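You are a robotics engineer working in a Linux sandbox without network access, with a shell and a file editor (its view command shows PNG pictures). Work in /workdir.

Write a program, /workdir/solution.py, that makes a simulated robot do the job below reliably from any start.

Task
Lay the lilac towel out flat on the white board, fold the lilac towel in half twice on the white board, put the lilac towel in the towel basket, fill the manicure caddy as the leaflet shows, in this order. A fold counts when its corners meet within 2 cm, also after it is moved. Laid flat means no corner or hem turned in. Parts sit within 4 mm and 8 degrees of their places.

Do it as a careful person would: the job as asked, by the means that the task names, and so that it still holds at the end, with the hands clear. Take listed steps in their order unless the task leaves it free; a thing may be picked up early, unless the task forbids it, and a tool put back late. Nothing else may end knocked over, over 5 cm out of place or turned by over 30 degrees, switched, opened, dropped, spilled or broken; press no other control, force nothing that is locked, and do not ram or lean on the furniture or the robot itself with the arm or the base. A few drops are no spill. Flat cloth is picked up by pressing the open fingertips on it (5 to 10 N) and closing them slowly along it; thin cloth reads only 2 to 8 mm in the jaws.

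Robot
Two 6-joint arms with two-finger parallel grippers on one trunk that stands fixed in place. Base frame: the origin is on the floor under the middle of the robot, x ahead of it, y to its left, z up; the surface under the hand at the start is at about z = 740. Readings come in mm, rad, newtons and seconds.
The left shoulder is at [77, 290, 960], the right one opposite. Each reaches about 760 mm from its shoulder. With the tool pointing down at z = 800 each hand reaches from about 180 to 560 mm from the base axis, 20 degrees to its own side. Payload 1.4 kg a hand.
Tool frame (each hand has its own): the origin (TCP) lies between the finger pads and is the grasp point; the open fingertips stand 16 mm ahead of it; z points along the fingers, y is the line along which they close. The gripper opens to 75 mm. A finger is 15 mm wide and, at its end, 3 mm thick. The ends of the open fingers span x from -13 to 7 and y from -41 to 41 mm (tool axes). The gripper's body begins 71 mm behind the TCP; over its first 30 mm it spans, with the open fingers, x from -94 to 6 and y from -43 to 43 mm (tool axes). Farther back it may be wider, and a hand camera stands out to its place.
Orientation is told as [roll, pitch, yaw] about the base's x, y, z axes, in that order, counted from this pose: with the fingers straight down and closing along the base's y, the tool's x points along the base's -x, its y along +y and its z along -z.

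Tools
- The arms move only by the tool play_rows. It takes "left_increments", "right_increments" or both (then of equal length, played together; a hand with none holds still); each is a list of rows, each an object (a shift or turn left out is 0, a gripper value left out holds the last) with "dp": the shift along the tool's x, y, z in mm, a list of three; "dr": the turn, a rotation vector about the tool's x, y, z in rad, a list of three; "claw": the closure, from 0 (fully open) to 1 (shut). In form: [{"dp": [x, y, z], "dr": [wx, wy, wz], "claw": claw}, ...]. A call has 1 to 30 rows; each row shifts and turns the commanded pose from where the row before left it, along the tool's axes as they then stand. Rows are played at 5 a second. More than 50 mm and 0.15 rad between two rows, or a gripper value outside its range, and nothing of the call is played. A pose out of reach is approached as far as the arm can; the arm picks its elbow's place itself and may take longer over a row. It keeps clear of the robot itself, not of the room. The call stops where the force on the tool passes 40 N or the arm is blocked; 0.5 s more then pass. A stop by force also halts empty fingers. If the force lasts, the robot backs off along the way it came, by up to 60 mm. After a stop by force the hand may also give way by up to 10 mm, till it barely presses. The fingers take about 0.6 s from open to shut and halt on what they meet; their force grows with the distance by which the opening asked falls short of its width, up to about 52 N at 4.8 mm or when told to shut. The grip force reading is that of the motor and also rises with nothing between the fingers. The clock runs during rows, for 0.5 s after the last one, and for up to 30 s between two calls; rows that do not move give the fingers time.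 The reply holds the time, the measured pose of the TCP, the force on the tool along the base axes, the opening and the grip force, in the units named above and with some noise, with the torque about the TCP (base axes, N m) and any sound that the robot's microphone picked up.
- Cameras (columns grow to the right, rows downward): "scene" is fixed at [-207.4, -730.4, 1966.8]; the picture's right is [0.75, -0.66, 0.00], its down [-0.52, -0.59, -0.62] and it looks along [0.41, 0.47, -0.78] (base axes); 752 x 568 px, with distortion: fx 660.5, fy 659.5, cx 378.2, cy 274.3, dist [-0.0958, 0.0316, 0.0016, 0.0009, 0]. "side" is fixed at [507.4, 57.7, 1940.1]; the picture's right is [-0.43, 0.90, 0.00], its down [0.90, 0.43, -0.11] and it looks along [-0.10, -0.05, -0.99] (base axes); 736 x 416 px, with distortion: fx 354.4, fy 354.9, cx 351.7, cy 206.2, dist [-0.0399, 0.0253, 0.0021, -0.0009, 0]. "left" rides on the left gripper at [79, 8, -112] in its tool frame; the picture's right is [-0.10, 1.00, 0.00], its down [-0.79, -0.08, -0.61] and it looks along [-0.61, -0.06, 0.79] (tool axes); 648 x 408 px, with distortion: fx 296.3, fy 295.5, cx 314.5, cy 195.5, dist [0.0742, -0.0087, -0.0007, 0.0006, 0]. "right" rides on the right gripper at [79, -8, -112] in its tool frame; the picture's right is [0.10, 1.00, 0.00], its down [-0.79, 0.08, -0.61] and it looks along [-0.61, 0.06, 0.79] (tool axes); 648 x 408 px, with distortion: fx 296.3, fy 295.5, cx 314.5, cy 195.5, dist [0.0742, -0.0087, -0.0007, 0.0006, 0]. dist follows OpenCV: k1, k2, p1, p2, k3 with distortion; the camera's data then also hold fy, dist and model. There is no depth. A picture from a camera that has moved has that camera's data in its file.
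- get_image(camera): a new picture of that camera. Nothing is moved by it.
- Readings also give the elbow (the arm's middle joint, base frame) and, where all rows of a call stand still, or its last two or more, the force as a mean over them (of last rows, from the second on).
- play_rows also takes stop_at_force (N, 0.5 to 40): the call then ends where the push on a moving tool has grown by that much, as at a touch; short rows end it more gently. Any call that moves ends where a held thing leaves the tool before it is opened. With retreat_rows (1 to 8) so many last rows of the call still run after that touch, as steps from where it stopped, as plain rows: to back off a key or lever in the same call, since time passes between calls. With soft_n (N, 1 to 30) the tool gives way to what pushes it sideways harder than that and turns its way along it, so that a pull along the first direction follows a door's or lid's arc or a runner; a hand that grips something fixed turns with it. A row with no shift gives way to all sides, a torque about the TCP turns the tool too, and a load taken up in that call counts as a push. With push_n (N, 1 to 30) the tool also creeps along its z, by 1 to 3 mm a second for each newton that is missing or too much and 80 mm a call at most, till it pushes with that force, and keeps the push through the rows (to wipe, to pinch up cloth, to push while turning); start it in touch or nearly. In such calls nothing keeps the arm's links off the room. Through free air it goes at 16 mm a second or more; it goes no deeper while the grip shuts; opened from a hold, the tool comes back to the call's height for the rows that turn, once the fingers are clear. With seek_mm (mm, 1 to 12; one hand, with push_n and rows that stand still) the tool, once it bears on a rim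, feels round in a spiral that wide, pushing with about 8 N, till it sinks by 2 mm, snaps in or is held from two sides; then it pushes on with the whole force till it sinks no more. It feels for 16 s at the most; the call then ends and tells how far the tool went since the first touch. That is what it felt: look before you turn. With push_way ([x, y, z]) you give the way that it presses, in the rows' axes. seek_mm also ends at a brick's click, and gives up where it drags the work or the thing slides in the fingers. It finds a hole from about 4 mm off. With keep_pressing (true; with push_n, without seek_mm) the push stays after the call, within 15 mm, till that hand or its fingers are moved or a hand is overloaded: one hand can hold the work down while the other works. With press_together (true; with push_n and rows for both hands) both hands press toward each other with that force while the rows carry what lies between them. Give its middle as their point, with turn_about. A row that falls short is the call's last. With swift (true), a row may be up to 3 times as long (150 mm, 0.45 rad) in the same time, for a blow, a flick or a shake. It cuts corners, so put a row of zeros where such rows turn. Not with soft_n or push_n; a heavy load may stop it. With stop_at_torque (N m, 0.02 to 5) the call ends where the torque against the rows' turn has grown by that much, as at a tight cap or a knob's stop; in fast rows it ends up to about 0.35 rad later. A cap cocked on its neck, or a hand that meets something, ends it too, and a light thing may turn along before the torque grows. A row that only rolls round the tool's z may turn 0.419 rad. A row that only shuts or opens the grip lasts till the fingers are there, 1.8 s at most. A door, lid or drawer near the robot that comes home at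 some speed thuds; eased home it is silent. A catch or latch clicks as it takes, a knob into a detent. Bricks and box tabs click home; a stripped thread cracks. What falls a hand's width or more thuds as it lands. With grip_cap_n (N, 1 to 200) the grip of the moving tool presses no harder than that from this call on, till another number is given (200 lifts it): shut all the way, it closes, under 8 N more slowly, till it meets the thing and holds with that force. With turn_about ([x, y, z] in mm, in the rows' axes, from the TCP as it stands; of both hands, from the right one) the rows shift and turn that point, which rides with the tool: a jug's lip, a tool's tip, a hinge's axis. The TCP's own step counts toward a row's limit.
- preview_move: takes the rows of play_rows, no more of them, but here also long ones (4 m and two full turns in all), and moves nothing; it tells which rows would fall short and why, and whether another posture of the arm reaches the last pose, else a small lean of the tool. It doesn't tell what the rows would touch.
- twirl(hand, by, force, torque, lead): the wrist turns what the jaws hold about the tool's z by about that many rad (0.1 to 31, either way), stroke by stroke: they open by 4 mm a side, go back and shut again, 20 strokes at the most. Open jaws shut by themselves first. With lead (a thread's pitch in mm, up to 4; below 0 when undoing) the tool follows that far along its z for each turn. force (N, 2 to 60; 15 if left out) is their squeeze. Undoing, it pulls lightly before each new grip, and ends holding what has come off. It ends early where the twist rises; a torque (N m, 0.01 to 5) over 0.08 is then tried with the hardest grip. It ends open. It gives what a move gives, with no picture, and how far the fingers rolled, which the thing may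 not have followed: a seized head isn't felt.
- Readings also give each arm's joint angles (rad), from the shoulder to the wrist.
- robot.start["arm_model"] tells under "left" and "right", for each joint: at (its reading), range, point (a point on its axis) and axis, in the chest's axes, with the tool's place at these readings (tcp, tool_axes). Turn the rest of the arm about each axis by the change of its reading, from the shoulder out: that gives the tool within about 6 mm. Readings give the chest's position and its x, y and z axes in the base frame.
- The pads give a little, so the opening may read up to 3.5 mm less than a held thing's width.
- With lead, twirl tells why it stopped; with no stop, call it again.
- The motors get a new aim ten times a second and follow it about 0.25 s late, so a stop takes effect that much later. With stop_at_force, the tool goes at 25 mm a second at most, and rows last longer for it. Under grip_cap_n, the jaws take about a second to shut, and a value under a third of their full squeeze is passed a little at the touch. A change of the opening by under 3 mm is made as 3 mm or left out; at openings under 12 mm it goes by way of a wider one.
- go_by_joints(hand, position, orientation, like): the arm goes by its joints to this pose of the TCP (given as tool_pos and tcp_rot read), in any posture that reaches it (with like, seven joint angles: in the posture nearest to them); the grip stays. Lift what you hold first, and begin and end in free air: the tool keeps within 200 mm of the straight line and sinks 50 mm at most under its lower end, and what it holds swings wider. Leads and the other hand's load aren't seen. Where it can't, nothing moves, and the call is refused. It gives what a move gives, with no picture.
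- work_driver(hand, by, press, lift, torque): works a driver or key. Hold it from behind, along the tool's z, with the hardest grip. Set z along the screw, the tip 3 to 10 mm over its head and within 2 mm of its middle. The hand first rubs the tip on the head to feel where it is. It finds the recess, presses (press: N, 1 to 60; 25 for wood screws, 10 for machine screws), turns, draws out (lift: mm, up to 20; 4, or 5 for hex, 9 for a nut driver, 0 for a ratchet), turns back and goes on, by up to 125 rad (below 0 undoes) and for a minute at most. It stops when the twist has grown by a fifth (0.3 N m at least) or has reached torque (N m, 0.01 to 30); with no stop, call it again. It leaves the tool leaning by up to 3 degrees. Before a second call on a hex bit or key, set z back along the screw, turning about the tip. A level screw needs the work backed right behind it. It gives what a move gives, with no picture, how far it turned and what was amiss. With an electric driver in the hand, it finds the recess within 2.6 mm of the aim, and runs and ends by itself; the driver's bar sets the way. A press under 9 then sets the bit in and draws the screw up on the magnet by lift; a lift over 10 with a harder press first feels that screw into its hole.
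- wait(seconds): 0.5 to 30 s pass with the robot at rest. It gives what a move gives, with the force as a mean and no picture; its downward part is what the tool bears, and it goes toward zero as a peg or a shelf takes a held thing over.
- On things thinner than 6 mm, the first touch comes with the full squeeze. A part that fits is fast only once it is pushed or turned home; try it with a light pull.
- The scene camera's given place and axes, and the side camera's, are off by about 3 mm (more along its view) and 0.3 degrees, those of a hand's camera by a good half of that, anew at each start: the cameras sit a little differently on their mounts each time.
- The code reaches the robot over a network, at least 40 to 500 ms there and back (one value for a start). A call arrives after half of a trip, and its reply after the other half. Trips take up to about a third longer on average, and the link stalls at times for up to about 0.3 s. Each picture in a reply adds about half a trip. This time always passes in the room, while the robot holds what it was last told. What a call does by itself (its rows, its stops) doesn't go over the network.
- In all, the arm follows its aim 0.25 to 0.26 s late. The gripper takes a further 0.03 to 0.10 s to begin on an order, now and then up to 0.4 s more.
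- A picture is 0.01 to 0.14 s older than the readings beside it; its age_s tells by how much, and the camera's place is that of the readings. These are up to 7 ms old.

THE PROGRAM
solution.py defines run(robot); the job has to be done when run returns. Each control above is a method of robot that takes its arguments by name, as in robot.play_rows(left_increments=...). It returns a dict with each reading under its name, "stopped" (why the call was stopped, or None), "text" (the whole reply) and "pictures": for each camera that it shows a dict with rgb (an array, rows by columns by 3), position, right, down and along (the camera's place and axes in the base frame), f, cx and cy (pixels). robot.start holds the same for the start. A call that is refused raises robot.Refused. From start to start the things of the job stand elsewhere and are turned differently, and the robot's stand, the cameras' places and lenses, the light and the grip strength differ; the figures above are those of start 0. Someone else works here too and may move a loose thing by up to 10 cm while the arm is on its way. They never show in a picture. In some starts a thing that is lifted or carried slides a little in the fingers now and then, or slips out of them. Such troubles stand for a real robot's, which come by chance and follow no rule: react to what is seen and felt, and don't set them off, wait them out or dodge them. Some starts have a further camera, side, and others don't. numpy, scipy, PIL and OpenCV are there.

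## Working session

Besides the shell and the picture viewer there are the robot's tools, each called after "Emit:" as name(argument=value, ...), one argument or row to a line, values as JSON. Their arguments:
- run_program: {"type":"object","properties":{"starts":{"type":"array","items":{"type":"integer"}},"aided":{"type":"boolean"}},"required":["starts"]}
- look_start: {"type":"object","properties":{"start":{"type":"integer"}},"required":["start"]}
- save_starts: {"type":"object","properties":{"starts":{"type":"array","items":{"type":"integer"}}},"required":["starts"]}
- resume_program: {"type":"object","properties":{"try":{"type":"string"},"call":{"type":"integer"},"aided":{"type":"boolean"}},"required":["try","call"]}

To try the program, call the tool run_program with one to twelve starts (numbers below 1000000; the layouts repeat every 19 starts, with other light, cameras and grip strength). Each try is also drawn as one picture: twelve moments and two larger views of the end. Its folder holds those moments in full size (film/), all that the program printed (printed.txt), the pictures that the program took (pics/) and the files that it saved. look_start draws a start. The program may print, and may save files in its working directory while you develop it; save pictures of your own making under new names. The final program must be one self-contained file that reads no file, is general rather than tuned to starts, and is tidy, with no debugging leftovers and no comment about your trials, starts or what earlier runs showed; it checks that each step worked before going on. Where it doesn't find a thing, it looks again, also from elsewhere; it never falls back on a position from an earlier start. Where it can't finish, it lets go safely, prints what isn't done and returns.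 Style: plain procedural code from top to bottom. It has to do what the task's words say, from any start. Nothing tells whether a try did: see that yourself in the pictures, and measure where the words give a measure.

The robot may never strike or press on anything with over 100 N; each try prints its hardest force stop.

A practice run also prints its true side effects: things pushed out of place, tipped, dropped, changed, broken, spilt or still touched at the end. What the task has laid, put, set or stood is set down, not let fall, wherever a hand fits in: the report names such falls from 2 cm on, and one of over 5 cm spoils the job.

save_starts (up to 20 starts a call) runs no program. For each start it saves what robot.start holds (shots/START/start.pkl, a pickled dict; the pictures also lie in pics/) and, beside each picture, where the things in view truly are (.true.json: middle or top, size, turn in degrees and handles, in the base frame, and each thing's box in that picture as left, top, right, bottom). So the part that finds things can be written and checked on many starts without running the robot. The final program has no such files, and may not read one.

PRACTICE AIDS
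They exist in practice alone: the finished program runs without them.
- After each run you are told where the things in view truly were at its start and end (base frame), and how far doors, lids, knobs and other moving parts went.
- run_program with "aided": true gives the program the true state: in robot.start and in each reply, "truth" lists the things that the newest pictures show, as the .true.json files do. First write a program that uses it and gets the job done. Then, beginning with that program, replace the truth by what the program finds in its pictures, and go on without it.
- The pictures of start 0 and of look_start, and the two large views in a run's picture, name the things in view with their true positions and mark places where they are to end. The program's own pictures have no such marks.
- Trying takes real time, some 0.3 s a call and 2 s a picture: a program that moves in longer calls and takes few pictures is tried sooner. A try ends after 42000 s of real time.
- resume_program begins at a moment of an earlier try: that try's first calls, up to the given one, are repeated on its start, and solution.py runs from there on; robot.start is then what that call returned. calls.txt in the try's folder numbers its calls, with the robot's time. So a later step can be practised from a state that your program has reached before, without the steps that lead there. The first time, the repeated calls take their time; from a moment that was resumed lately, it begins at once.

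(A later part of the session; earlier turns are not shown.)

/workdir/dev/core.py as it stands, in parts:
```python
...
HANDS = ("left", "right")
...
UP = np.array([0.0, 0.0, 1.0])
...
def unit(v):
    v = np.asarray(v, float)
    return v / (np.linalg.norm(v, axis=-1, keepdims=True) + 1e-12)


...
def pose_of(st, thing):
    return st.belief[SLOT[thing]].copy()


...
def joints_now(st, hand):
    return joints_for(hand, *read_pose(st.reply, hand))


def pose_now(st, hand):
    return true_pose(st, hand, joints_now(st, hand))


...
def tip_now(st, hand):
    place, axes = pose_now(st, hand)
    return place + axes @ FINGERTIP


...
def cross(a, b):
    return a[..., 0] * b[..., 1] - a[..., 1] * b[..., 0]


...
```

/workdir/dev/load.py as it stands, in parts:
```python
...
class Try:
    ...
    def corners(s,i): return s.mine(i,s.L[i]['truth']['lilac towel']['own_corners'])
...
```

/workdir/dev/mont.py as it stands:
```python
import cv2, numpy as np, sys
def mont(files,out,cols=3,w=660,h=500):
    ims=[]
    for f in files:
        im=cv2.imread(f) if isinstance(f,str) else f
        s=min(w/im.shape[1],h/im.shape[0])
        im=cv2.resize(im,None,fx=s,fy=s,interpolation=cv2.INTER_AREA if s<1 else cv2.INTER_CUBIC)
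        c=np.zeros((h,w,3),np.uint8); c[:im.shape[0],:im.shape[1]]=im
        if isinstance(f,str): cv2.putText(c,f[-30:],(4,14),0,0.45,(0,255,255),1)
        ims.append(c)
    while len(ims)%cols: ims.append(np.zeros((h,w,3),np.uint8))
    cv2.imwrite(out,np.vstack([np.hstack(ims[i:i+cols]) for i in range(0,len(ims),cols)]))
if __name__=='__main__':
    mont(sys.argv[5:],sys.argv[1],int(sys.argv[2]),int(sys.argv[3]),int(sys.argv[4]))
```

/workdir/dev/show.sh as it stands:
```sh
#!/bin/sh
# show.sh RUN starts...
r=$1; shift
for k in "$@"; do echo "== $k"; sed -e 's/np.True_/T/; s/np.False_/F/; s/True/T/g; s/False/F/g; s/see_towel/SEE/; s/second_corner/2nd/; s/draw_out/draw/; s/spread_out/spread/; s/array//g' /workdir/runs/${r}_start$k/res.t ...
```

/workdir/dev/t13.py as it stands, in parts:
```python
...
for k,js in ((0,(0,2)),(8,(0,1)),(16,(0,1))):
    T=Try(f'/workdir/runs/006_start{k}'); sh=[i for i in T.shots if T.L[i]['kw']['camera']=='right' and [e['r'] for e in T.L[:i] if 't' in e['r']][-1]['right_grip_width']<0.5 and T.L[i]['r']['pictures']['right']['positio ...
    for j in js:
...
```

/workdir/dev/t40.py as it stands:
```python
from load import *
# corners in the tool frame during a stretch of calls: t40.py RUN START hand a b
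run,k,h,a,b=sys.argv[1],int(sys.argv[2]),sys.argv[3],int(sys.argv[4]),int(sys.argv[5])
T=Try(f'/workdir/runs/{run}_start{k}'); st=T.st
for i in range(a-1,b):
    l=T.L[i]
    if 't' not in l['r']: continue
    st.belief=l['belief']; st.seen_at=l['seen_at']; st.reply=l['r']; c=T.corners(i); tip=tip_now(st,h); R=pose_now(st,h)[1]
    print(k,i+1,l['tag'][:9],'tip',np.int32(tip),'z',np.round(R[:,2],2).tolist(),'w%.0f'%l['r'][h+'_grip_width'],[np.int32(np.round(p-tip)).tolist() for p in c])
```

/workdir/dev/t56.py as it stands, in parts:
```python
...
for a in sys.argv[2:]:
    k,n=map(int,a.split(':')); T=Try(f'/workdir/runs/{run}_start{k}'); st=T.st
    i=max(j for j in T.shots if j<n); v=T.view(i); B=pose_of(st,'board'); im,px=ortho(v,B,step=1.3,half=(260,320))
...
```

```bash
cd /workdir; grep -h "TRIAL" runs/016_start*/res.txt | sed 's/, /,/g; s/spread //g; s/(3d [0-9]*)//g; s/^ *TRIAL//' | cut -c1-150 | sort | head -20; echo; grep "TRIAL" runs/017_start*/res.txt | sed 's/, /,/g; s/spread //g; s/(3d [0-9]*)//g; s/runs.017_start//; s/.res.txt: *TRIAL//' | sed 's/ (True.*//; s/ (False.*/ F/' | sort -k2,2 | cut -c1-150; python3 - <<'E'
import pickle
L=pickle.load(open('/workdir/runs/017_start115/log.pkl','rb'))
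print(L[-1]['truth']['lilac towel']); print(L[-1]['truth']['towel basket'])
E
```

```text
 0 #130 15  -> 16  was [[-2,2],[-3,-6],[1,-6],[3,8]] d [[5,5],[-2,-1],[-4,1],[0,-4]] z [3,8,14,23] [3,3,12,26]
 0 #154 15  -> 21  was [[0,-1],[2,9],[-2,-6],[0,-1]] d [[0,3],[5,2],[-1,-2],[-3,-3]] z [3,9,14,23] [3,8,8,23]
 0 #98 13  -> 10  was [[1,2],[1,-3],[1,-7],[-3,7]] d [[3,1],[-3,-1],[-2,1],[2,-2]] z [3,8,15,21] [3,7,15,21]
 1 #113 10  -> 79  was [[4,4],[-2,-3],[-2,-5],[0,5]] d [[28,44],[-10,-16],[-9,-12],[-9,-17]] z [3,7,15,21] [3,3,9,15]
 1 #120 13  -> 142  was [[-1,-4],[4,-2],[0,-2],[-3,8]] d [[-9,-39],[-8,-27],[-9,-22],[25,87]] z [3,12,19,23] [3,13,22,3]
 1 #145 16  -> 15  was [[-4,-7],[4,7],[-3,-5],[4,4]] d [[3,0],[-2,-3],[0,-1],[-2,4]] z [3,3,12,26] [7,3,13,21]
 1 #168 21  -> 58  was [[0,2],[-3,-8],[6,11],[-3,-4]] d [[29,28],[-7,-5],[-13,-14],[-9,-8]] z [3,8,8,23] [3,6,3,18]
 2 #116 15  -> 15  was [[1,-1],[-1,-4],[0,-6],[0,10]] d [[-3,3],[-2,-2],[1,0],[3,-1]] z [3,9,14,24] [3,8,14,23]
 2 #117 14  -> 177  was [[1,-4],[4,1],[-5,-5],[-1,9]] d [[-101,37],[6,-40],[18,-32],[77,36]] z [3,8,15,21] [5,3,8,6]
 2 #139 12  -> 15  was [[2,-4],[1,-2],[0,-3],[-2,8]] d [[-1,3],[1,10],[-2,-3],[2,-10]] z [3,9,15,26] [3,9,14,23]

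114 A #169 19  -> 23  was [[0,-2],[1,0],[-3,-9],[3,11]] d [[7,7],[-5,-7],[-5,0],[4,-1]] z [3,12,22,25] [3,5,16,25]
114 A #212 40  -> 41  was [[-13,-4],[-6,-9],[1,-11],[17,24]] d [[4,8],[-6,0],[-4,2],[5,-9]] z [3,9,16,21] [5,18,30,29]
115 A #131 27  -> 29  was [[-4,10],[-7,-12],[10,8],[2,-6]] d [[-2,-3],[-2,3],[4,0],[0,0]] z [3,7,18,21] [3,4,18,21]
115 A #171 35  -> 51  was [[-8,22],[-5,-13],[11,0],[3,-10]] d [[6,12],[-5,-4],[0,-4],[-2,-3]] z [3,3,13,14] [3,3,19,17] F
117 A #143 15  -> 17  was [[-1,0],[0,-1],[2,-7],[-1,8]] d [[1,-3],[-3,-2],[-2,2],[5,4]] z [3,9,15,22] [3,9,14,24]
119 A #263 22  -> 34  was [[-6,-7],[-7,1],[4,-3],[9,9]] d [[-4,-4],[0,-4],[-1,3],[5,4]] z [3,8,12,18] [3,9,10,18] F
120 A #217 12  -> 38  was [[-1,-1],[0,-2],[1,-5],[0,7]] d [[-3,26],[-3,-9],[-1,-8],[6,-8]] z [3,10,16,23] [8,6,14,36]
120 A #258 30  -> 30  was [[-12,5],[-5,-10],[2,-8],[15,13]] d [[-3,4],[2,-2],[1,0],[0,-2]] z [3,5,9,21] [6,3,6,14]
126 A #103 19  -> 25  was [[-6,-9],[-1,-3],[5,2],[2,9]] d [[-1,1],[-4,-4],[1,-1],[3,4]] z [3,10,22,25] [3,9,22,24]
114 B #183 23  -> 23  was [[6,6],[-4,-7],[-8,-8],[6,10]] d [[-11,3],[0,-2],[8,-2],[2,1]] z [3,5,16,25] [3,5,13,23]
114 B #227 41  -> 34  was [[-9,4],[-11,-9],[22,14],[-2,-9]] d [[12,6],[0,-4],[-10,-2],[-2,0]] z [5,18,29,30] [3,5,25,13]
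115 B #104 20  -> 23  was [[-3,-3],[1,-5],[6,13],[-4,-4]] d [[-1,0],[-1,0],[2,2],[0,0]] z [3,9,21,25] [3,9,22,25]
115 B #145 29  -> 28  was [[-7,7],[-9,-9],[14,8],[1,-6]] d [[1,0],[1,-1],[-2,1],[-1,1]] z [3,4,18,21] [3,3,19,21]
117 B #157 17  -> 42  was [[0,-3],[-4,-3],[-1,-5],[4,12]] d [[-27,8],[12,-6],[3,-3],[11,2]] z [3,9,14,24] [3,11,19,23]
118 B #102 11  -> 93  was [[4,2],[1,-2],[-3,-6],[-2,5]] d [[18,16],[-20,-1],[-45,-8],[47,-7]] z [3,8,12,22] [3,3,3,46] F
120 B #231 38  -> 36  was [[-3,-11],[-4,25],[0,-13],[6,0]] d [[1,-1],[-2,-1],[1,0],[0,2]] z [6,8,14,36] [4,9,12,34]
121 B #102 17  -> 132  was [[-6,-7],[0,-2],[4,0],[3,8]] d [[-5,44],[-24,23],[-46,-57],[75,-9]] z [3,8,20,24] [3,2,33,3] F
126 B #117 25  -> 31  was [[-7,-8],[-5,-7],[6,2],[6,14]] d [[5,6],[1,-6],[-7,-3],[2,2]] z [3,9,22,24] [3,7,21,24]
114 C #197 23  -> 40  was [[-4,9],[-4,-9],[0,-10],[9,11]] d [[-8,-13],[-2,0],[2,0],[8,13]] z [3,5,13,23] [3,9,16,21] F
114 C #241 34  -> 35  was [[3,10],[-11,-13],[-4,-9],[12,12]] d [[-4,-2],[3,2],[-3,-2],[4,2]] z [3,5,13,25] [3,5,12,23] F
115 C #116 23  -> 27  was [[-4,-4],[0,-6],[9,14],[-4,-5]] d [[-1,13],[-7,-7],[1,-6],[6,-1]] z [3,9,22,25] [3,7,18,21]
115 C #157 28  -> 35  was [[-6,6],[-8,-11],[12,9],[0,-5]] d [[-3,16],[3,-2],[-2,-9],[2,-5]] z [3,3,19,21] [3,3,13,14]
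117 C #172 42  -> 55  was [[-26,4],[8,-10],[3,-8],[16,14]] d [[-8,6],[-6,-3],[8,1],[5,-4]] z [3,11,19,23] [3,11,16,24]
119 C #249 11  -> 22  was [[0,-4],[0,-2],[1,-1],[-2,7]] d [[-6,-3],[-7,3],[3,-2],[11,2]] z [3,9,14,24] [3,8,12,18]
120 C #243 36  -> 30  was [[-1,-12],[-6,23],[1,-13],[6,1]] d [[-4,2],[-6,-18],[1,5],[9,12]] z [4,9,12,34] [5,3,9,21]
126 C #132 31  -> 47  was [[-2,-2],[-4,-13],[-1,-2],[8,16]] d [[-21,23],[6,-7],[7,-7],[7,-10]] z [3,7,21,24] [2,12,30,33]
{'name': 'lilac towel', 'centre': [416.0, -72.0, 760.0], 'corners': [[360.0, -168.0, 753.0], [486.0, -163.0, 764.0], [476.0, 31.0, 762.0], [343.0, 11.0, 765.0]], 'top_z': 784.0, 'own_corners': [[486.0, -163.0, 764.0], [473.0, -125.0, 748.0], [465.0, -176.0, 748.0], [476.0, -172.0, 762.0]], 'lies_open': 0.27}
{'name': 'towel basket', 'centre': [371.0, -390.0, 762.0], 'size': [240.0, 280.0, 44.0], 'yaw': -92.0, 'tilt': 0, 'foot_top_z': [740.0, 784.0]}
```

```bash
cd /workdir/dev; python3 t40.py 017 118 right 106 116 | cut -c5-; python3 t40.py 017 121 right 107 116| cut -c5-;  python3 t40.py 017 115 right 109 114| cut -c5-; grep -B1 "TRIAL B" ../runs/017_start*/res.txt | grep pinch | sed 's/.*start//; s/.res.txt-//' | cut -c1-100
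```

```text
106 pinch tip [400  17 765] z [0.2, -0.33, -0.92] w65 [[116, -102, 2], [122, -106, -17], [120, -109, -12], [116, -114, -8]]
107 pinch tip [400  19 761] z [0.2, -0.33, -0.92] w64 [[115, -103, 6], [121, -107, -13], [119, -110, -8], [115, -115, -4]]
108 pinch tip [402  23 762] z [0.2, -0.32, -0.93] w64 [[113, -107, 5], [119, -111, -14], [117, -114, -9], [113, -119, -5]]
109 pinch tip [410  31 753] z [0.25, -0.32, -0.92] w4 [[96, -115, 15], [113, -121, -6], [111, -125, 0], [105, -131, 5]]
110 pinch tip [406  29 780] z [0.28, -0.24, -0.93] w4 [[101, -112, -12], [118, -119, -33], [116, -123, -27], [110, -129, -23]]
111 tend_towe tip [404 -69 969] z [0.31, -0.21, -0.93] w4 [[24, 7, -142], [24, 8, -221], [18, -11, -221], [-37, -21, -196]]
112 tend_towe tip [445 -86 977] z [0.37, -0.18, -0.91] w4 [[19, 6, -140], [6, 21, -229], [-26, -2, -229], [-35, -25, -196]]
113 tend_towe tip [441  49 768] z [0.39, -0.13, -0.91] w4 [[35, -129, 27], [14, -112, -21], [-26, -134, -20], [-56, -142, -14]]
114 tend_towe tip [442  52 768] z [0.4, -0.13, -0.91] w45 [[35, -135, 22], [13, -115, -21], [-27, -137, -21], [-56, -149, -21]]
115 tend_towe tip [442  77 846] z [0.49, -0.03, -0.87] w46 [[36, -160, -55], [13, -140, -98], [-27, -162, -98], [-56, -174, -98]]
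116 tend_towe tip [ 395   -6 1145] z [0.63, 0.13, -0.76] w0 [[83, -76, -355], [60, -56, -398], [20, -78, -398], [-9, -90, -398]]
107 pinch tip [412   2 763] z [0.15, -0.32, -0.94] w64 [[124, -89, 6], [116, -107, -15], [122, -101, -10], [125, -98, 2]]
108 pinch tip [433  25 765] z [0.21, -0.22, -0.95] w64 [[103, -115, 4], [93, -132, -17], [99, -127, -12], [102, -124, 0]]
109 pinch tip [433  22 756] z [0.24, -0.27, -0.93] w6 [[102, -114, 12], [98, -133, -9], [104, -128, -4], [107, -125, 9]]
110 pinch tip [431  19 782] z [0.29, -0.19, -0.94] w5 [[105, -108, -17], [102, -130, -35], [108, -124, -30], [110, -121, -17]]
111 tend_towe tip [440 -74 977] z [0.34, -0.16, -0.93] w5 [[68, -27, -130], [-6, 8, -229], [-7, -6, -229], [-12, -40, -182]]
112 tend_towe tip [ 457 -118  976] z [0.32, -0.19, -0.93] w5 [[61, -37, -129], [-4, 46, -228], [-19, 35, -228], [-15, -39, -181]]
113 tend_towe tip [457  23 771] z [0.32, -0.16, -0.93] w5 [[79, -127, -24], [-7, -88, -24], [-21, -104, -25], [-37, -180, 13]]
114 tend_towe tip [458  24 769] z [0.33, -0.16, -0.93] w45 [[81, -129, -21], [-8, -89, -21], [-21, -105, -22], [-39, -184, 9]]
115 tend_towe tip [457  49 848] z [0.42, -0.07, -0.9] w45 [[83, -152, -100], [-6, -114, -100], [-19, -130, -101], [-37, -208, -70]]
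116 tend_towe tip [ 398  -51 1140] z [0.67, 0.04, -0.74] w0 [[142, -51, -393], [53, -13, -393], [40, -29, -394], [22, -107, -363]]
109 pinch tip [416 -22 761] z [0.05, -0.32, -0.95] w65 [[110, -111, 5], [99, -129, -14], [102, -131, -8], [97, -130, 7]]
110 pinch tip [418 -20 762] z [0.04, -0.31, -0.95] w64 [[108, -113, 5], [97, -131, -14], [100, -133, -8], [95, -132, 7]]
111 pinch tip [428 -13 753] z [0.1, -0.31, -0.95] w0 [[102, -136, 14], [90, -154, -5], [93, -156, 1], [89, -155, 17]]
112 pinch tip [428 -13 779] z [0.16, -0.22, -0.96] w0 [[102, -135, -12], [90, -153, -31], [93, -155, -25], [89, -154, -9]]
113 lay_back tip [427 -14 779] z [0.16, -0.22, -0.96] w40 [[103, -135, -12], [91, -153, -31], [94, -155, -25], [90, -154, -9]]
114 lay_back tip [427 -15 857] z [0.23, -0.17, -0.96] w40 [[103, -134, -90], [92, -152, -109], [95, -154, -103], [91, -153, -87]]
114  pinch #183-190 t=443+16 (True, ['r w10.2 c3[-61, -112, 62] 1.00 d56'])
114  pinch #227-234 t=556+16 (True, ['r w10.6 c3[-78, -103, 67] 1.00 d56'])
117  pinch #157-165 t=426+21 (True, ['r w9.4 c2[-57, -100, 66] 1.00 d56'])
118  pinch #102-110 t=240+20 (True, ['r w3.5 c0[-85, -103, 82] 1.00 d56'])
121  pinch #102-110 t=224+20 (True, ['r w5.3 c0[-77, -110, 82] 1.00 d56'])
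126  pinch #117-125 t=290+18 (True, ['r w12.6 c0[-59, -118, 60] 1.00 d56'])
```

```bash
cd /workdir/dev; cat > t60.py <<'E'
from load import *
# put-away phases: corners (bottom..top) relative to the tip in the grip's frame (inward, along, up)
for a in sys.argv[1:]:
    run,k,n=a.split(':'); T=Try(f'/workdir/runs/{run}_start{k}'); st=T.st; n=int(n); order=None; print(a)
    for i in range(n+3,min(n+16,len(T.L))):
        l=T.L[i]
        if 't' not in l['r']: continue
        st.belief=l['belief']; st.seen_at=l['seen_at']; st.reply=l['r']; c=T.corners(i); tip=tip_now(st,'right'); R=pose_now(st,'right')[1]
        if order is None: order=np.argsort(c[:,2]); sg=np.sign(R[1,1])
        inw=unit(R[:,1]*[1,1,0])*sg; F=np.array([inw,np.cross(inw,UP),UP])
        if tip[2]>1050: break
        print(' ',i+1,'z%d'%(tip[2]-745),'lean%.2f'%(R[:,2]@inw),'w%.0f'%l['r']['right_grip_width'],' '.join(str(np.int32(np.round(F@(p-tip))).tolist()).replace(' ','') for p in c[order]))
E
grep "TRIAL [02]" ../runs/016_start*/res.txt | cut -c1-60; python3 t60.py 017:120:217 017:114:169 017:117:143
```

```text
../runs/016_start104/res.txt:TRIAL 2 #139 spread 12 (3d 26) 
../runs/016_start104/res.txt:TRIAL 0 #154 spread 15 (3d 20) 
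../runs/016_start110/res.txt:TRIAL 2 #117 spread 14 (3d 22) 
../runs/016_start98/res.txt:TRIAL 2 #116 spread 15 (3d 23) -
../runs/016_start98/res.txt:TRIAL 0 #130 spread 15 (3d 21) -
../runs/016_start99/res.txt:TRIAL 0 #98 spread 13 (3d 18) ->
017:120:217
  221 z10 lean0.22 w65 [-15,42,-8] [-16,43,-1] [-19,44,5] [-7,43,13]
  222 z4 lean0.21 w65 [-12,42,-1] [-14,43,7] [-16,44,13] [-4,42,20]
  223 z7 lean0.33 w14 [-5,36,1] [-15,41,6] [-15,41,19] [-10,35,44]
  224 z33 lean0.23 w14 [-8,33,-10] [-13,39,5] [-11,39,18] [-4,33,42]
  225 z221 lean0.29 w14 [-15,31,-7] [-14,36,8] [-14,36,21] [-8,27,45]
  226 z230 lean0.32 w13 [-16,31,-7] [-15,36,8] [-16,34,21] [-10,24,45]
  227 z25 lean0.23 w14 [-10,31,-13] [-13,37,5] [-11,38,19] [-4,31,44]
  228 z20 lean0.23 w44 [-6,31,-10] [-28,36,7] [-26,39,20] [-5,41,40]
  229 z97 lean0.22 w44 [22,32,-90] [-14,34,-92] [-16,37,-84] [-3,43,-62]
017:114:169
  173 z11 lean0.22 w65 [-16,42,-9] [-15,43,0] [-24,40,10] [-4,45,13]
  174 z6 lean0.21 w65 [-14,42,-4] [-13,44,5] [-22,41,14] [-2,44,18]
  175 z10 lean0.33 w9 [-14,30,1] [-20,29,7] [-16,26,41] [-12,36,44]
  176 z38 lean0.24 w9 [-14,28,1] [-19,27,8] [-10,24,42] [-7,36,43]
  177 z228 lean0.26 w9 [-15,27,0] [-18,33,4] [-12,24,41] [-8,34,43]
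  178 z230 lean0.28 w9 [-17,26,-1] [-19,33,4] [-13,22,40] [-10,33,43]
  179 z25 lean0.23 w9 [-15,26,1] [-15,33,5] [-9,24,42] [-5,36,44]
  180 z23 lean0.23 w45 [-32,34,-2] [-29,35,13] [-25,27,42] [-5,41,41]
  181 z101 lean0.22 w45 [-16,45,-98] [-29,34,-96] [-30,30,-85] [-12,45,-76]
017:117:143
  147 z12 lean0.22 w65 [-15,41,-9] [-16,41,-3] [-22,43,3] [-7,41,11]
  148 z6 lean0.21 w64 [-14,42,-3] [-14,41,3] [-20,43,11] [-5,41,17]
  149 z10 lean0.34 w15 [-15,38,-5] [-17,37,7] [-15,38,18] [-9,38,41]
  150 z37 lean0.24 w14 [-12,38,-6] [-15,36,6] [-13,38,16] [-6,36,38]
  151 z228 lean0.27 w14 [-12,40,-4] [-16,37,7] [-14,38,18] [-7,35,40]
  152 z231 lean0.28 w14 [-13,41,-5] [-16,38,7] [-14,38,18] [-8,35,39]
  153 z26 lean0.24 w14 [-10,37,-4] [-13,35,8] [-10,36,19] [-3,35,40]
  154 z22 lean0.23 w45 [-28,35,-4] [-27,35,7] [-25,38,20] [-6,40,41]
  155 z100 lean0.23 w45 [-25,40,-97] [-25,36,-91] [-27,39,-86] [-10,44,-76]
```

```bash
cd /workdir/dev; python3 - <<'E'
from load import *
T=Try('/workdir/runs/017_start130'); st=T.st
for i in range(75,len(T.L)):
    l=T.L[i]
    if 't' not in l['r']: continue
    st.belief=l['belief']; st.seen_at=l['seen_at']; st.reply=l['r']
    print(i+1,l['tag'][:8],[ (np.int32(tip_now(st,h)).tolist(),np.round(pose_now(st,h)[1][:,2],2).tolist(),round(l['r'][h+'_grip_width'])) for h in HANDS], np.round(joints_now(st,'left'),2).tolist() if i>79 else '', (l['r']['stopped'] or '')[:20])
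print(pose_of(st,'board'))
E
cat ../src/20_kin.py | sed -n 1,110p
```

```text
76 pinch [([576, 161, 756], [0.21, 0.52, -0.83], 2), ([442, -124, 749], [0.15, 0.06, -0.99], 6)]  
77 pinch [([576, 161, 755], [0.21, 0.52, -0.83], 2), ([441, -123, 776], [0.14, 0.06, -0.99], 4)]  
78 spread_o [([513, 109, 965], [0.16, -0.27, -0.95], 2), ([454, -170, 1035], [0.24, 0.18, -0.95], 4)]  
79 spread_o [([448, 80, 1077], [0.02, -0.66, -0.75], 2), ([463, -206, 1076], [0.31, 0.21, -0.93], 4)]  
80 spread_o [([445, 92, 1077], [0.02, -0.66, -0.75], 2), ([464, -217, 1075], [0.31, 0.22, -0.92], 4)]  
81 spread_o [([446, 97, 1077], [0.02, -0.67, -0.75], 2), ([465, -221, 1075], [0.31, 0.23, -0.92], 4)] [-0.32, 0.34, 1.06, 1.42, 0.66, 1.89] 
82 spread_o [([324, 84, 1051], [-0.17, -0.61, -0.77], 2), ([343, -227, 1050], [0.2, 0.21, -0.96], 4)] [-0.48, 0.04, 1.49, 1.41, 0.65, 1.87] 
83  [([313, 158, 1033], [0.22, -0.72, -0.66], 2), ([295, -173, 1020], [0.2, 0.64, -0.74], 4)] [-0.11, -0.2, 1.89, 0.99, 0.74, 0.15] stopped in row 19 (l
84  [([307, 163, 1036], [0.26, -0.69, -0.68], 2), ([286, -168, 1023], [0.19, 0.67, -0.72], 4)] [-0.07, -0.23, 1.92, 0.99, 0.72, -0.07] stopped in row 8 (le
85 survey_k [([353, 190, 1173], [0.54, -0.35, -0.77], 2), ([298, -117, 1071], [0.17, 0.85, -0.49], 4)] [-0.5, -0.25, 1.36, 1.3, 0.03, 1.32] stopped in row 19 (l
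87 survey_k [([338, 266, 1127], [0.43, -0.75, -0.5], 2), ([291, -79, 1099], [0.07, 0.94, -0.34], 4)] [0.35, -0.23, 1.58, 1.5, 1.01, 1.61] stopped in row 9 (le
89 survey_k [([318, 310, 1075], [0.6, -0.75, -0.28], 2), ([296, -44, 1100], [0.0, 0.96, -0.29], 4)] [0.71, -0.22, 1.91, 1.55, 1.26, 1.66] stopped in row 8 (le
91 survey_k [([348, 342, 1119], [0.65, -0.71, -0.28], 2), ([301, -14, 1114], [-0.02, 0.97, -0.24], 4)] [0.73, -0.11, 1.64, 1.58, 1.26, 1.64] stopped in row 6 (le
93 survey_k [([167, 154, 1035], [0.37, -0.21, -0.9], 2), ([297, -20, 1108], [-0.03, 0.97, -0.26], 4)] [-0.94, -0.59, 1.97, 1.32, -0.2, -0.98] 
94 survey_k [([167, 135, 1061], [0.4, -0.29, -0.87], 2), ([297, -20, 1107], [-0.03, 0.97, -0.26], 4)] [-0.99, -0.58, 1.88, 1.31, -0.2, -1.03] 
96 survey_k [([471, 209, 1064], [0.5, 0.33, -0.8], 2), ([297, -20, 1107], [-0.03, 0.97, -0.26], 4)] [-0.34, 0.15, 1.36, 1.17, -0.51, -1.81] 
98 survey_k [([588, 223, 1012], [0.44, -0.56, -0.71], 2), ([335, -21, 1100], [0.13, 0.95, -0.3], 4)] [0.13, 0.59, 1.21, 0.83, 0.64, -1.7] 
100 take_bot [([449, 236, 882], [0.46, -0.13, -0.88], 62), ([301, -22, 1102], [-0.01, 0.96, -0.28], 4)] [-0.16, 0.21, 1.95, 0.45, 0.03, 0.06] 
101 take_bot [([449, 236, 822], [0.46, -0.13, -0.88], 62), ([301, -22, 1102], [-0.01, 0.96, -0.28], 4)] [-0.16, 0.32, 2.07, 0.21, 0.03, 0.06] 
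103 take_bot [([461, 230, 777], [0.46, -0.13, -0.88], 62), ([301, -22, 1102], [-0.01, 0.96, -0.28], 4)] [-0.17, 0.46, 2.09, 0.05, 0.03, 0.05] 
104 take_bot [([462, 230, 777], [0.47, -0.13, -0.88], 38), ([301, -22, 1102], [-0.01, 0.96, -0.28], 4)] [-0.17, 0.46, 2.09, 0.04, 0.03, 0.05] 
105 take_bot [([457, 232, 879], [0.45, -0.12, -0.89], 38), ([299, -23, 1103], [-0.01, 0.96, -0.27], 4)] [-0.17, 0.25, 1.9, 0.46, 0.03, 0.05] 
106 seat_bot [([566, 349, 879], [0.45, 0.1, -0.89], 38), ([299, -23, 1103], [-0.01, 0.96, -0.27], 4)] [0.08, 0.65, 1.32, 0.65, -0.09, -0.15] 
108 seat_bot [([626, 363, 805], [0.63, 0.13, -0.76], 38), ([299, -23, 1103], [-0.01, 0.96, -0.27], 4)] [0.09, 0.81, 1.45, 0.14, -0.1, -0.13] 
110 seat_bot [([625, 362, 804], [0.63, 0.14, -0.76], 38), ([299, -23, 1103], [-0.01, 0.96, -0.27], 4)] [0.08, 0.79, 1.47, 0.13, -0.11, -0.13] 
111 seat_bot [([622, 361, 787], [0.54, 0.12, -0.84], 38), ([299, -23, 1103], [-0.01, 0.96, -0.27], 4)] [0.08, 0.9, 1.3, 0.32, -0.1, -0.14] 
112 seat_bot [([626, 361, 779], [0.48, 0.11, -0.87], 38), ([299, -23, 1103], [-0.01, 0.96, -0.27], 4)] [0.09, 0.98, 1.14, 0.46, -0.09, -0.14] 
113 release_ [([627, 360, 777], [0.48, 0.1, -0.87], 54), ([299, -23, 1103], [-0.01, 0.96, -0.27], 4)] [0.09, 0.99, 1.13, 0.46, -0.09, -0.14] 
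114 release_ [([626, 360, 878], [0.47, 0.1, -0.87], 54), ([299, -23, 1103], [-0.01, 0.96, -0.27], 4)] [0.09, 0.92, 0.85, 0.82, -0.09, -0.14] 
115 take_bot [([452, 383, 907], [0.47, 0.1, -0.88], 39), ([299, -23, 1103], [-0.01, 0.96, -0.27], 4)] [0.2, 0.19, 1.87, 0.54, -0.03, -0.04] 
116 take_bot [([452, 382, 844], [0.47, 0.1, -0.88], 39), ([299, -23, 1103], [-0.01, 0.96, -0.27], 4)] [0.2, 0.28, 2.02, 0.29, -0.03, -0.04] 
118 take_bot [([463, 383, 799], [0.47, 0.1, -0.88], 39), ([299, -23, 1103], [-0.01, 0.96, -0.27], 4)] [0.19, 0.41, 2.05, 0.14, -0.03, -0.04] 
119 take_bot [([463, 382, 798], [0.47, 0.1, -0.88], 16), ([299, -23, 1103], [-0.01, 0.96, -0.27], 4)] [0.19, 0.42, 2.05, 0.13, -0.03, -0.05] 
120 take_bot [([461, 382, 904], [0.46, 0.1, -0.89], 16), ([299, -23, 1103], [-0.01, 0.96, -0.27], 4)] [0.19, 0.24, 1.82, 0.55, -0.04, -0.05] 
121 seat_bot [([546, 303, 902], [0.47, 0.0, -0.88], 16), ([299, -23, 1103], [-0.01, 0.96, -0.27], 4)] [-0.0, 0.53, 1.41, 0.67, -0.03, -0.04] 
123 seat_bot [([625, 302, 824], [0.63, 0.0, -0.78], 16), ([299, -23, 1103], [-0.01, 0.96, -0.27], 4)] [-0.0, 0.76, 1.44, 0.22, -0.03, -0.05] 
125 seat_bot [([627, 301, 825], [0.64, 0.0, -0.77], 16), ([298, -23, 1103], [-0.01, 0.96, -0.27], 4)] [-0.01, 0.75, 1.46, 0.19, -0.03, -0.05] 
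126 seat_bot [([627, 301, 808], [0.55, 0.0, -0.84], 16), ([298, -23, 1103], [-0.01, 0.96, -0.27], 4)] [-0.01, 0.87, 1.26, 0.39, -0.03, -0.05] 
127 seat_bot [([632, 301, 799], [0.49, 0.0, -0.87], 16), ([298, -23, 1103], [-0.01, 0.96, -0.27], 4)] [-0.01, 0.97, 1.07, 0.54, -0.03, -0.05] 
128 release_ [([633, 300, 795], [0.48, 0.0, -0.88], 32), ([298, -23, 1103], [-0.01, 0.96, -0.27], 4)] [-0.01, 0.99, 1.06, 0.55, -0.03, -0.05] 
129 release_ [([633, 301, 903], [0.52, 0.0, -0.86], 32), ([298, -23, 1103], [-0.01, 0.96, -0.27], 4)] [-0.01, 0.89, 0.83, 0.84, -0.03, -0.05] 
130  [([290, 330, 974], [0.25, -0.0, -0.97], 32), ([395, -117, 1021], [0.46, 0.63, -0.63], 4)] [0.12, -0.24, 1.97, 1.11, 0.0, 0.08] 
131  [([290, 330, 974], [0.25, -0.0, -0.97], 32), ([289, -329, 974], [0.25, 0.01, -0.97], 4)] [0.12, -0.24, 1.98, 1.11, 0.01, 0.08] 
[516.  -60.4   0.1]
# ---------------------------------------------------------------- geometry and the arms' kinematics

UPPER_ARM, FOREARM, FOREARM_BEND, WRIST_LINK = 264.0, 252.2, 0.2397, 74.0
TOOL_OFFSET = np.array([44.0, 0.0, 166.3])
JOINT_LOW = np.array([-2.5, -1.0, 0.50, -1.45, -1.45, -1.98])
JOINT_HIGH = np.array([2.5, 2.0, 2.90, 1.48, 1.45, 1.98])
JOINT_STIFFNESS = np.array([80.0, 80.0, 80.0, 10.0, 10.0, 10.0])
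JOINT_DRAG = np.radians([0.2, 0.85, 0.5, 0.6, 0.4, 0.3])
FINGERTIP = np.array([4.0, 0.0, 16.0])


def unit(v):
    v = np.asarray(v, float)
    return v / (np.linalg.norm(v, axis=-1, keepdims=True) + 1e-12)


def norm(v):
    return np.linalg.norm(v, axis=-1)


def wrap(angle):
    return (angle + np.pi) % (2 * np.pi) - np.pi


def heading(angle):
    return np.stack([np.cos(angle), np.sin(angle)], -1)


def bearing(v):
    return np.arctan2(v[..., 1], v[..., 0])


def at_height(xy, z):
    xy = np.asarray(xy, float)[..., :2]
    return np.concatenate([xy, np.broadcast_to(np.asarray(z, float), xy.shape[:-1])[..., None]], -1)


def turn(axis, angle):
    """Rotation matrices about the x, y or z axis (0, 1, 2)."""
    angle = np.asarray(angle, float)
    i, j = (axis + 1) % 3, (axis + 2) % 3
    m = np.zeros(angle.shape + (3, 3))
    m[..., axis, axis] = 1
    m[..., i, i] = m[..., j, j] = np.cos(angle)
    m[..., j, i] = np.sin(angle)
    m[..., i, j] = -m[..., j, i]
    return m


def rot_of(vector):
    return cv2.Rodrigues(np.asarray(vector, float))[0]


def vec_of(matrix):
    return Rotation.from_matrix(matrix).as_rotvec()


def tool_axes(yaw, pitch):
    """Fingers down and closing level, leaning forward by pitch, facing the way yaw."""
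    return turn(2, yaw) @ turn(1, np.pi - np.asarray(pitch, float))


def arm_base(hand):
    return np.array([60.0, 300.0 * SIDE[hand], 960.0])


def azimuth(hand, place):
    return bearing(np.asarray(place)[..., :2] - arm_base(hand)[:2])


def chain(hand, q):
    """The tool's place and axes, and a point on and the direction of each joint's axis."""
    plane = turn(2, q[0])
    tilt = np.cumsum(q[1:4])
    shoulder = arm_base(hand) + 20.0 * plane[:, 0]
    elbow = shoulder + UPPER_ARM * plane @ turn(1, tilt[0])[:, 2]
    wrist = elbow + FOREARM * plane @ turn(1, tilt[1] - FOREARM_BEND)[:, 2]
    link = plane @ turn(1, tilt[2])
    cross = wrist + WRIST_LINK * link[:, 2]
    axes = link @ turn(0, q[4]) @ turn(2, q[5])
    points = np.array([arm_base(hand), shoulder, elbow, wrist, cross, cross])
    ways = np.array([UP, plane[:, 1], plane[:, 1], plane[:, 1], link[:, 0], axes[:, 2]])
    return cross + axes @ TOOL_OFFSET, axes, points, ways


def joints_for(hand, place, axes):
    """Joint angles for tool poses; a pose that is too far gives a straight elbow."""
    cross = place - axes @ TOOL_OFFSET - arm_base(hand)
    swing = bearing(cross)
    m = turn(2, -swing) @ axes
    tilt = np.arctan2(m[..., 0, 2], m[..., 2, 2]) % (2 * np.pi)
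    out = norm(cross[..., :2]) - 20.0 - WRIST_LINK * np.sin(tilt)
    high = cross[..., 2] - WRIST_LINK * np.cos(tilt)
    bend = np.arccos(np.clip((out ** 2 + high ** 2 - UPPER_ARM ** 2 - FOREARM ** 2) / (2 * UPPER_ARM * FOREARM), -1, 1))
    shoulder = np.arctan2(out, high) - np.arctan2(FOREARM * np.sin(bend), UPPER_ARM + FOREARM * np.cos(bend))
    elbow = bend + FOREARM_BEND
    return np.stack([swing, shoulder, elbow, tilt - shoulder - elbow, -np.arcsin(np.clip(m[..., 1, 2], -1, 1)),
                     np.arctan2(m[..., 1, 0], m[..., 1, 1])], -1)


def joint_room(q):
    """How far the joints are from their ends; below zero is out of reach."""
    return np.minimum(q - JOINT_LOW, JOINT_HIGH - q).min(-1)


def read_pose(reply, hand):
    axes = Rotation.from_euler("xyz", reply[hand + "_tcp_rot"]).as_matrix() @ tool_axes(0.0, 0.0)
    return np.array(reply[hand + "_tool_pos"], float), axes
```

```bash
cd /workdir; for k in 114 117 119 120 131; do sh dev/show.sh 017 $k | grep -v "bottle\|socket\|survey" | sed '/^fold_forward/,$d' | sed 's/#[0-9]*-\([0-9]*\) /#\1 /; s/ d45//g; s/ d39//g; s/area //; s/open //; s/span //' | cut -c1-125; done
```

```text
== 114
SEE #3 0 (0.31 0.36,[])
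pinch #10 6 (T,[r w2.6 c2[10,9,45] 0.10])
2nd left #14 31 0.45@0:4
pinch #21 34 (T,[l w4.8 c0[-1,0,13] 0.45])
spread #28 48 (355,[l w4.8 c0[-6,3,13],r w2.6 c2[54,-55,-9]])
SEE #33 77 (0.61 0.62,[0.62@2:3,0.35@0:42,0.17@0:1,0.69@1:1])
pinch #41 85 (T,[l w5.4 c1[2,-2,15] 0.69])
2nd right #46 118 0.45@3:4
pinch #53 122 (T,[r w6.7 c3[2,0,6] 0.45])
spread #64 136 (441,[l w5.1 c1[-4,1,13],r w5.8 c3[-3,1,5]])
2nd right #68 171 0.33@2:18
pinch #75 174 (T,[r w3.8 c2[2,3,-3] 0.33])
spread #81 188 (242,[l w5.1 c1[-1,3,15],r w3.8 c2[2,1,-5]])
SEE #86 217 (1.0 1.01,[0.53@3:3,0.44@2:5,0.55@1:11,0.87@0:3])
shape_of #86 227 (None,{size: 4.7,off: 1.3},[[-126,169,3],[232,162,13],[239,-99,-2],[-123,-106,9]])
pinch #95 227 (T,[l w3.8 c0[46,19,11] 1.00,r w3.8 c2[-28,-23,48] 1.00])
turn_round #96 243 (-1.58,[[101,174,5],[115,-152,14],[-143,-172,9],[-162,158,9]])
SEE #101 254 (0.93 0.94,[0.59@2:1,0.79@1:6,0.68@0:5,0.79@3:3])
shape_of #101 263 (None,{area: 1.7,size: 1.2},[[110,184,3],[116,-153,14],[-148,-188,3],[-162,158,9]])
pinch #110 263 (T,[l w3.8 c3[20,-13,15] 0.79,r w5.1 c2[17,5,16] 0.59])
spread #116 278 (336,[l w3.8 c3[14,-12,15],r w4.8 c2[15,3,14]])
SEE #121 305 (1.0 1.03,[0.71@1:2,0.94@2:7,0.71@3:8,1.00@0:4])
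shape_of #121 312 (0,{},[[-135,195,9],[-157,-170,3],[119,-182,9],[139,178,8]])
pinch #130 312 (T,[l w3.5 c0[17,1,-10] 1.00,r w3.8 c1[-9,-2,18] 1.00])
== 117
SEE #3 0 (0.31 0.34,[0.18@2:67])
pinch #12 6 (T,[l w3.6 c1[-3,-8,-8] 0.03])
2nd right #17 46 0.45@3:3
pinch #24 50 (T,[r w5.0 c3[2,-5,16] 0.45])
spread #36 67 (445,[l w3.2 c1[-1,2,-14],r w5.0 c3[6,-2,15]])
2nd left #40 111 0.51@0:20
pinch #48 115 (T,[l w4.0 c0[21,-3,7] 0.51])
spread #55 134 (236,[l w4.0 c0[16,-6,5],r w5.0 c3[5,-5,15]])
SEE #60 168 (0.97 0.99,[0.92@3:2,0.65@0:10,0.84@1:1])
shape_of #60 176 (None,{size: 4.8,bent: 1.2,off: 1.1},[[195,165,8],[-171,159,3],[-109,-96,3],[206,-103,5]])
pinch #69 176 (T,[l w5.0 c1[47,24,12] 1.00,r w4.0 c3[-25,-34,43] 1.00])
turn_round #70 197 (-1.59,[[126,-143,6],[103,177,10],[-164,176,3],[-139,-171,11]])
SEE #75 209 (0.96 0.97,[0.68@3:1,0.97@0:3,0.67@1:4,0.76@2:1])
shape_of #75 219 (None,{area: 1.1,size: 0.9},[[126,-143,6],[102,200,3],[-164,176,3],[-146,-184,4]])
pinch #83 219 (T,[l w4.0 c2[19,-2,15] 0.76,r w4.0 c3[19,0,13] 0.68])
spread #89 236 (341,[l w4.0 c2[13,-2,12],r w4.0 c3[19,0,13]])
SEE #94 261 (1.0 1.02,[0.86@0:1,0.71@3:6,0.86@2:10,0.92@1:2])
shape_of #94 270 (0,{},[[-123,-187,3],[-139,180,3],[135,181,13],[153,-176,7]])
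pinch #103 270 (T,[l w5.0 c1[14,-3,14] 1.00,r w5.0 c0[-13,-1,19] 1.00])
== 119
SEE #3 0 (0.31 0.34,[0.16@2:67])
pinch #10 6 (T,[r w2.5 c2[11,6,39] 0.16])
2nd left #14 31 None
SEE #20 44 (0.41 0.45,[0.11@2:53,0.19@2:22,0.13@3:36,0.31@0:95])
pinch #29 50 (T,[l w3.0 c0[64,-14,5] 0.31])
2nd right #33 78 0.09@2:110
pinch #40 82 (T,[r w4.5 c3[-71,54,56] 0.09])
spread #47 95 (326,[l w3.0 c0[45,40,-1],r w4.3 c2[94,27,-2]])
SEE #52 119 (0.59 0.61,[0.90@2:2,0.10@2:116,0.37@0:56,0.42@0:3,0.40@1:2])
pinch #60 126 (T,[l w3.9 c0[18,-2,13] 0.42,r w4.0 c1[19,12,12] 0.40])
spread #67 141 (301,[l w3.9 c0[16,-2,11],r w3.9 c1[16,14,11]])
SEE #72 165 (0.89 0.92,[0.55@2:2,0.72@1:8,0.86@3:2])
shape_of #72 173 (None,{area: 2.1,size: 6.2,skew: 4.2,blunt: 8.0,bent: 6.5,off: 0.9},[[101,175,24],[137,-166,6],[-137,-196,3]
pinch #80 173 (T,[l w5.2 c3[18,-1,16] 0.86,r w4.0 c2[17,2,12] 0.55])
spread #86 187 (342,[l w5.1 c3[15,-2,15],r w3.9 c2[17,2,11]])
SEE #91 213 (1.0 1.04,[0.55@1:2,0.95@2:6,0.83@3:9,0.44@0:5])
shape_of #91 220 (0,{},[[-158,180,3],[-150,-187,3],[125,-183,9],[117,180,10]])
pinch #99 220 (T,[l w5.0 c0[21,0,16] 1.00,r w4.0 c1[-11,-3,17] 1.00])
== 120
SEE #3 0 (0.31 0.34,[0.23@2:67])
pinch #10 5 (T,[r w2.6 c2[-6,-8,49] 0.23])
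2nd left #14 29 0.89@0:2
pinch #21 33 (T,[l w3.8 c0[3,-1,17] 0.89])
spread #29 46 (381,[l w3.6 c0[-1,-1,15],r w2.6 c2[39,-63,16]])
2nd right #33 71 0.60@1:20
pinch #40 74 (T,[r w4.0 c1[19,-1,8] 0.60])
spread #46 87 (337,[l w3.6 c0[-1,-2,16],r w4.0 c1[14,1,7]])
SEE #51 111 (1.0 1.02,[0.51@2:1,0.70@1:5,0.95@0:5,0.94@3:6])
shape_of #51 119 (None,{off: 1.1},[[201,183,4],[178,-172,6],[-101,-162,3],[-68,203,10]])
pinch #60 119 (T,[l w7.6 c3[15,-8,2] 0.94,r w5.6 c2[21,4,11] 0.51])
spread #66 134 (346,[l w6.4 c3[12,-5,2],r w5.6 c2[14,2,9]])
SEE #71 160 (0.94 0.97,[0.11@1:19,0.75@2:3,0.66@3:6,0.15@0:30])
shape_of #71 167 (None,{area: 1.1,off: 1.0},[[-60,186,3],[-73,-178,3],[169,-183,7],[180,181,3]])
pinch #78 167 (T,[r w4.0 c2[5,1,9] 0.75])
2nd left #82 191 0.79@0:0
!! call 85 pinch None ["left hand out of reach,approached as far as the arm can: row 4 (row 4: the arm would meet the robots 
pinch #85 194 (F,[l w52.2 c0[12,-23,45] 0.79])
SEE #92 206 (0.65 0.65,[0.55@2:4,0.14@3:115,0.68@0:4])
pinch #101 215 (T,[l w5.2 c0[6,2,18] 0.68])
2nd right #105 243 0.81@2:2
pinch #113 247 (T,[r w4.2 c2[5,0,10] 0.81])
spread #124 263 (451,[l w2.8 c0[10,0,15],r w2.4 c2[2,-2,7]])
2nd right #128 293 0.45@1:18
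pinch #135 296 (T,[r w4.2 c1[18,3,12] 0.45])
spread #142 309 (332,[l w2.6 c0[12,0,15],r w4.0 c1[14,-1,8]])
SEE #147 335 (0.93 0.96,[0.35@2:2,0.54@1:10,0.94@3:4])
shape_of #147 342 (None,{area: 1.2,size: 1.1,skew: 1.7,blunt: 1.4,bent: 3.0,off: 1.0},[[170,187,17],[179,-162,13],[-94,-181,3
pinch #156 342 (T,[l w5.0 c3[20,-2,15] 0.94,r w5.6 c2[16,0,13] 0.40])
spread #162 357 (349,[l w4.8 c3[18,-1,14],r w5.6 c2[11,0,10]])
SEE #167 379 (1.0 1.03,[0.71@1:0,0.77@2:2,0.80@3:5,0.46@0:10])
shape_of #167 386 (0,{off: 0.9},[[-102,186,3],[-103,-177,3],[174,-180,6],[175,183,3]])
pinch #176 386 (T,[l w5.2 c0[22,-2,14] 1.00,r w5.6 c1[17,1,13] 1.00])
== 131
fill_caddy #192 3 [([-1.2,-0.4,-18.0],0),([0.3,0.2,-18.0],0),([-0.2,-0.3,-18.0],0),([-0.8,1.1,-18.0],0),([-0.2,-0.7,-18.0],0)
SEE #195 461 (0.31 0.36,[0.10@2:65])
pinch #203 465 (T,[r w2.8 c2[-6,-7,38] 0.10])
2nd left #207 494 0.56@0:0
pinch #215 497 (T,[l w3.5 c0[1,1,15] 0.56])
spread #222 514 (364,[l w3.1 c0[2,1,13],r w2.4 c2[36,-67,11]])
SEE #227 543 (0.65 0.67,[0.11@2:25,0.59@1:5])
pinch #236 549 (T,[l w4.5 c1[3,0,6] 0.59])
2nd right #241 586 0.45@3:20
pinch #249 590 (T,[r w6.3 c3[18,-4,8] 0.45])
spread #259 609 (429,[l w2.4 c1[-1,0,3],r w6.3 c3[15,-3,5]])
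2nd right #263 646 0.40@2:19
pinch #270 649 (T,[r w3.8 c2[19,3,10] 0.40])
spread #276 665 (249,[l w2.4 c1[1,0,3],r w3.8 c2[17,1,8]])
cloth stopped Late()
```

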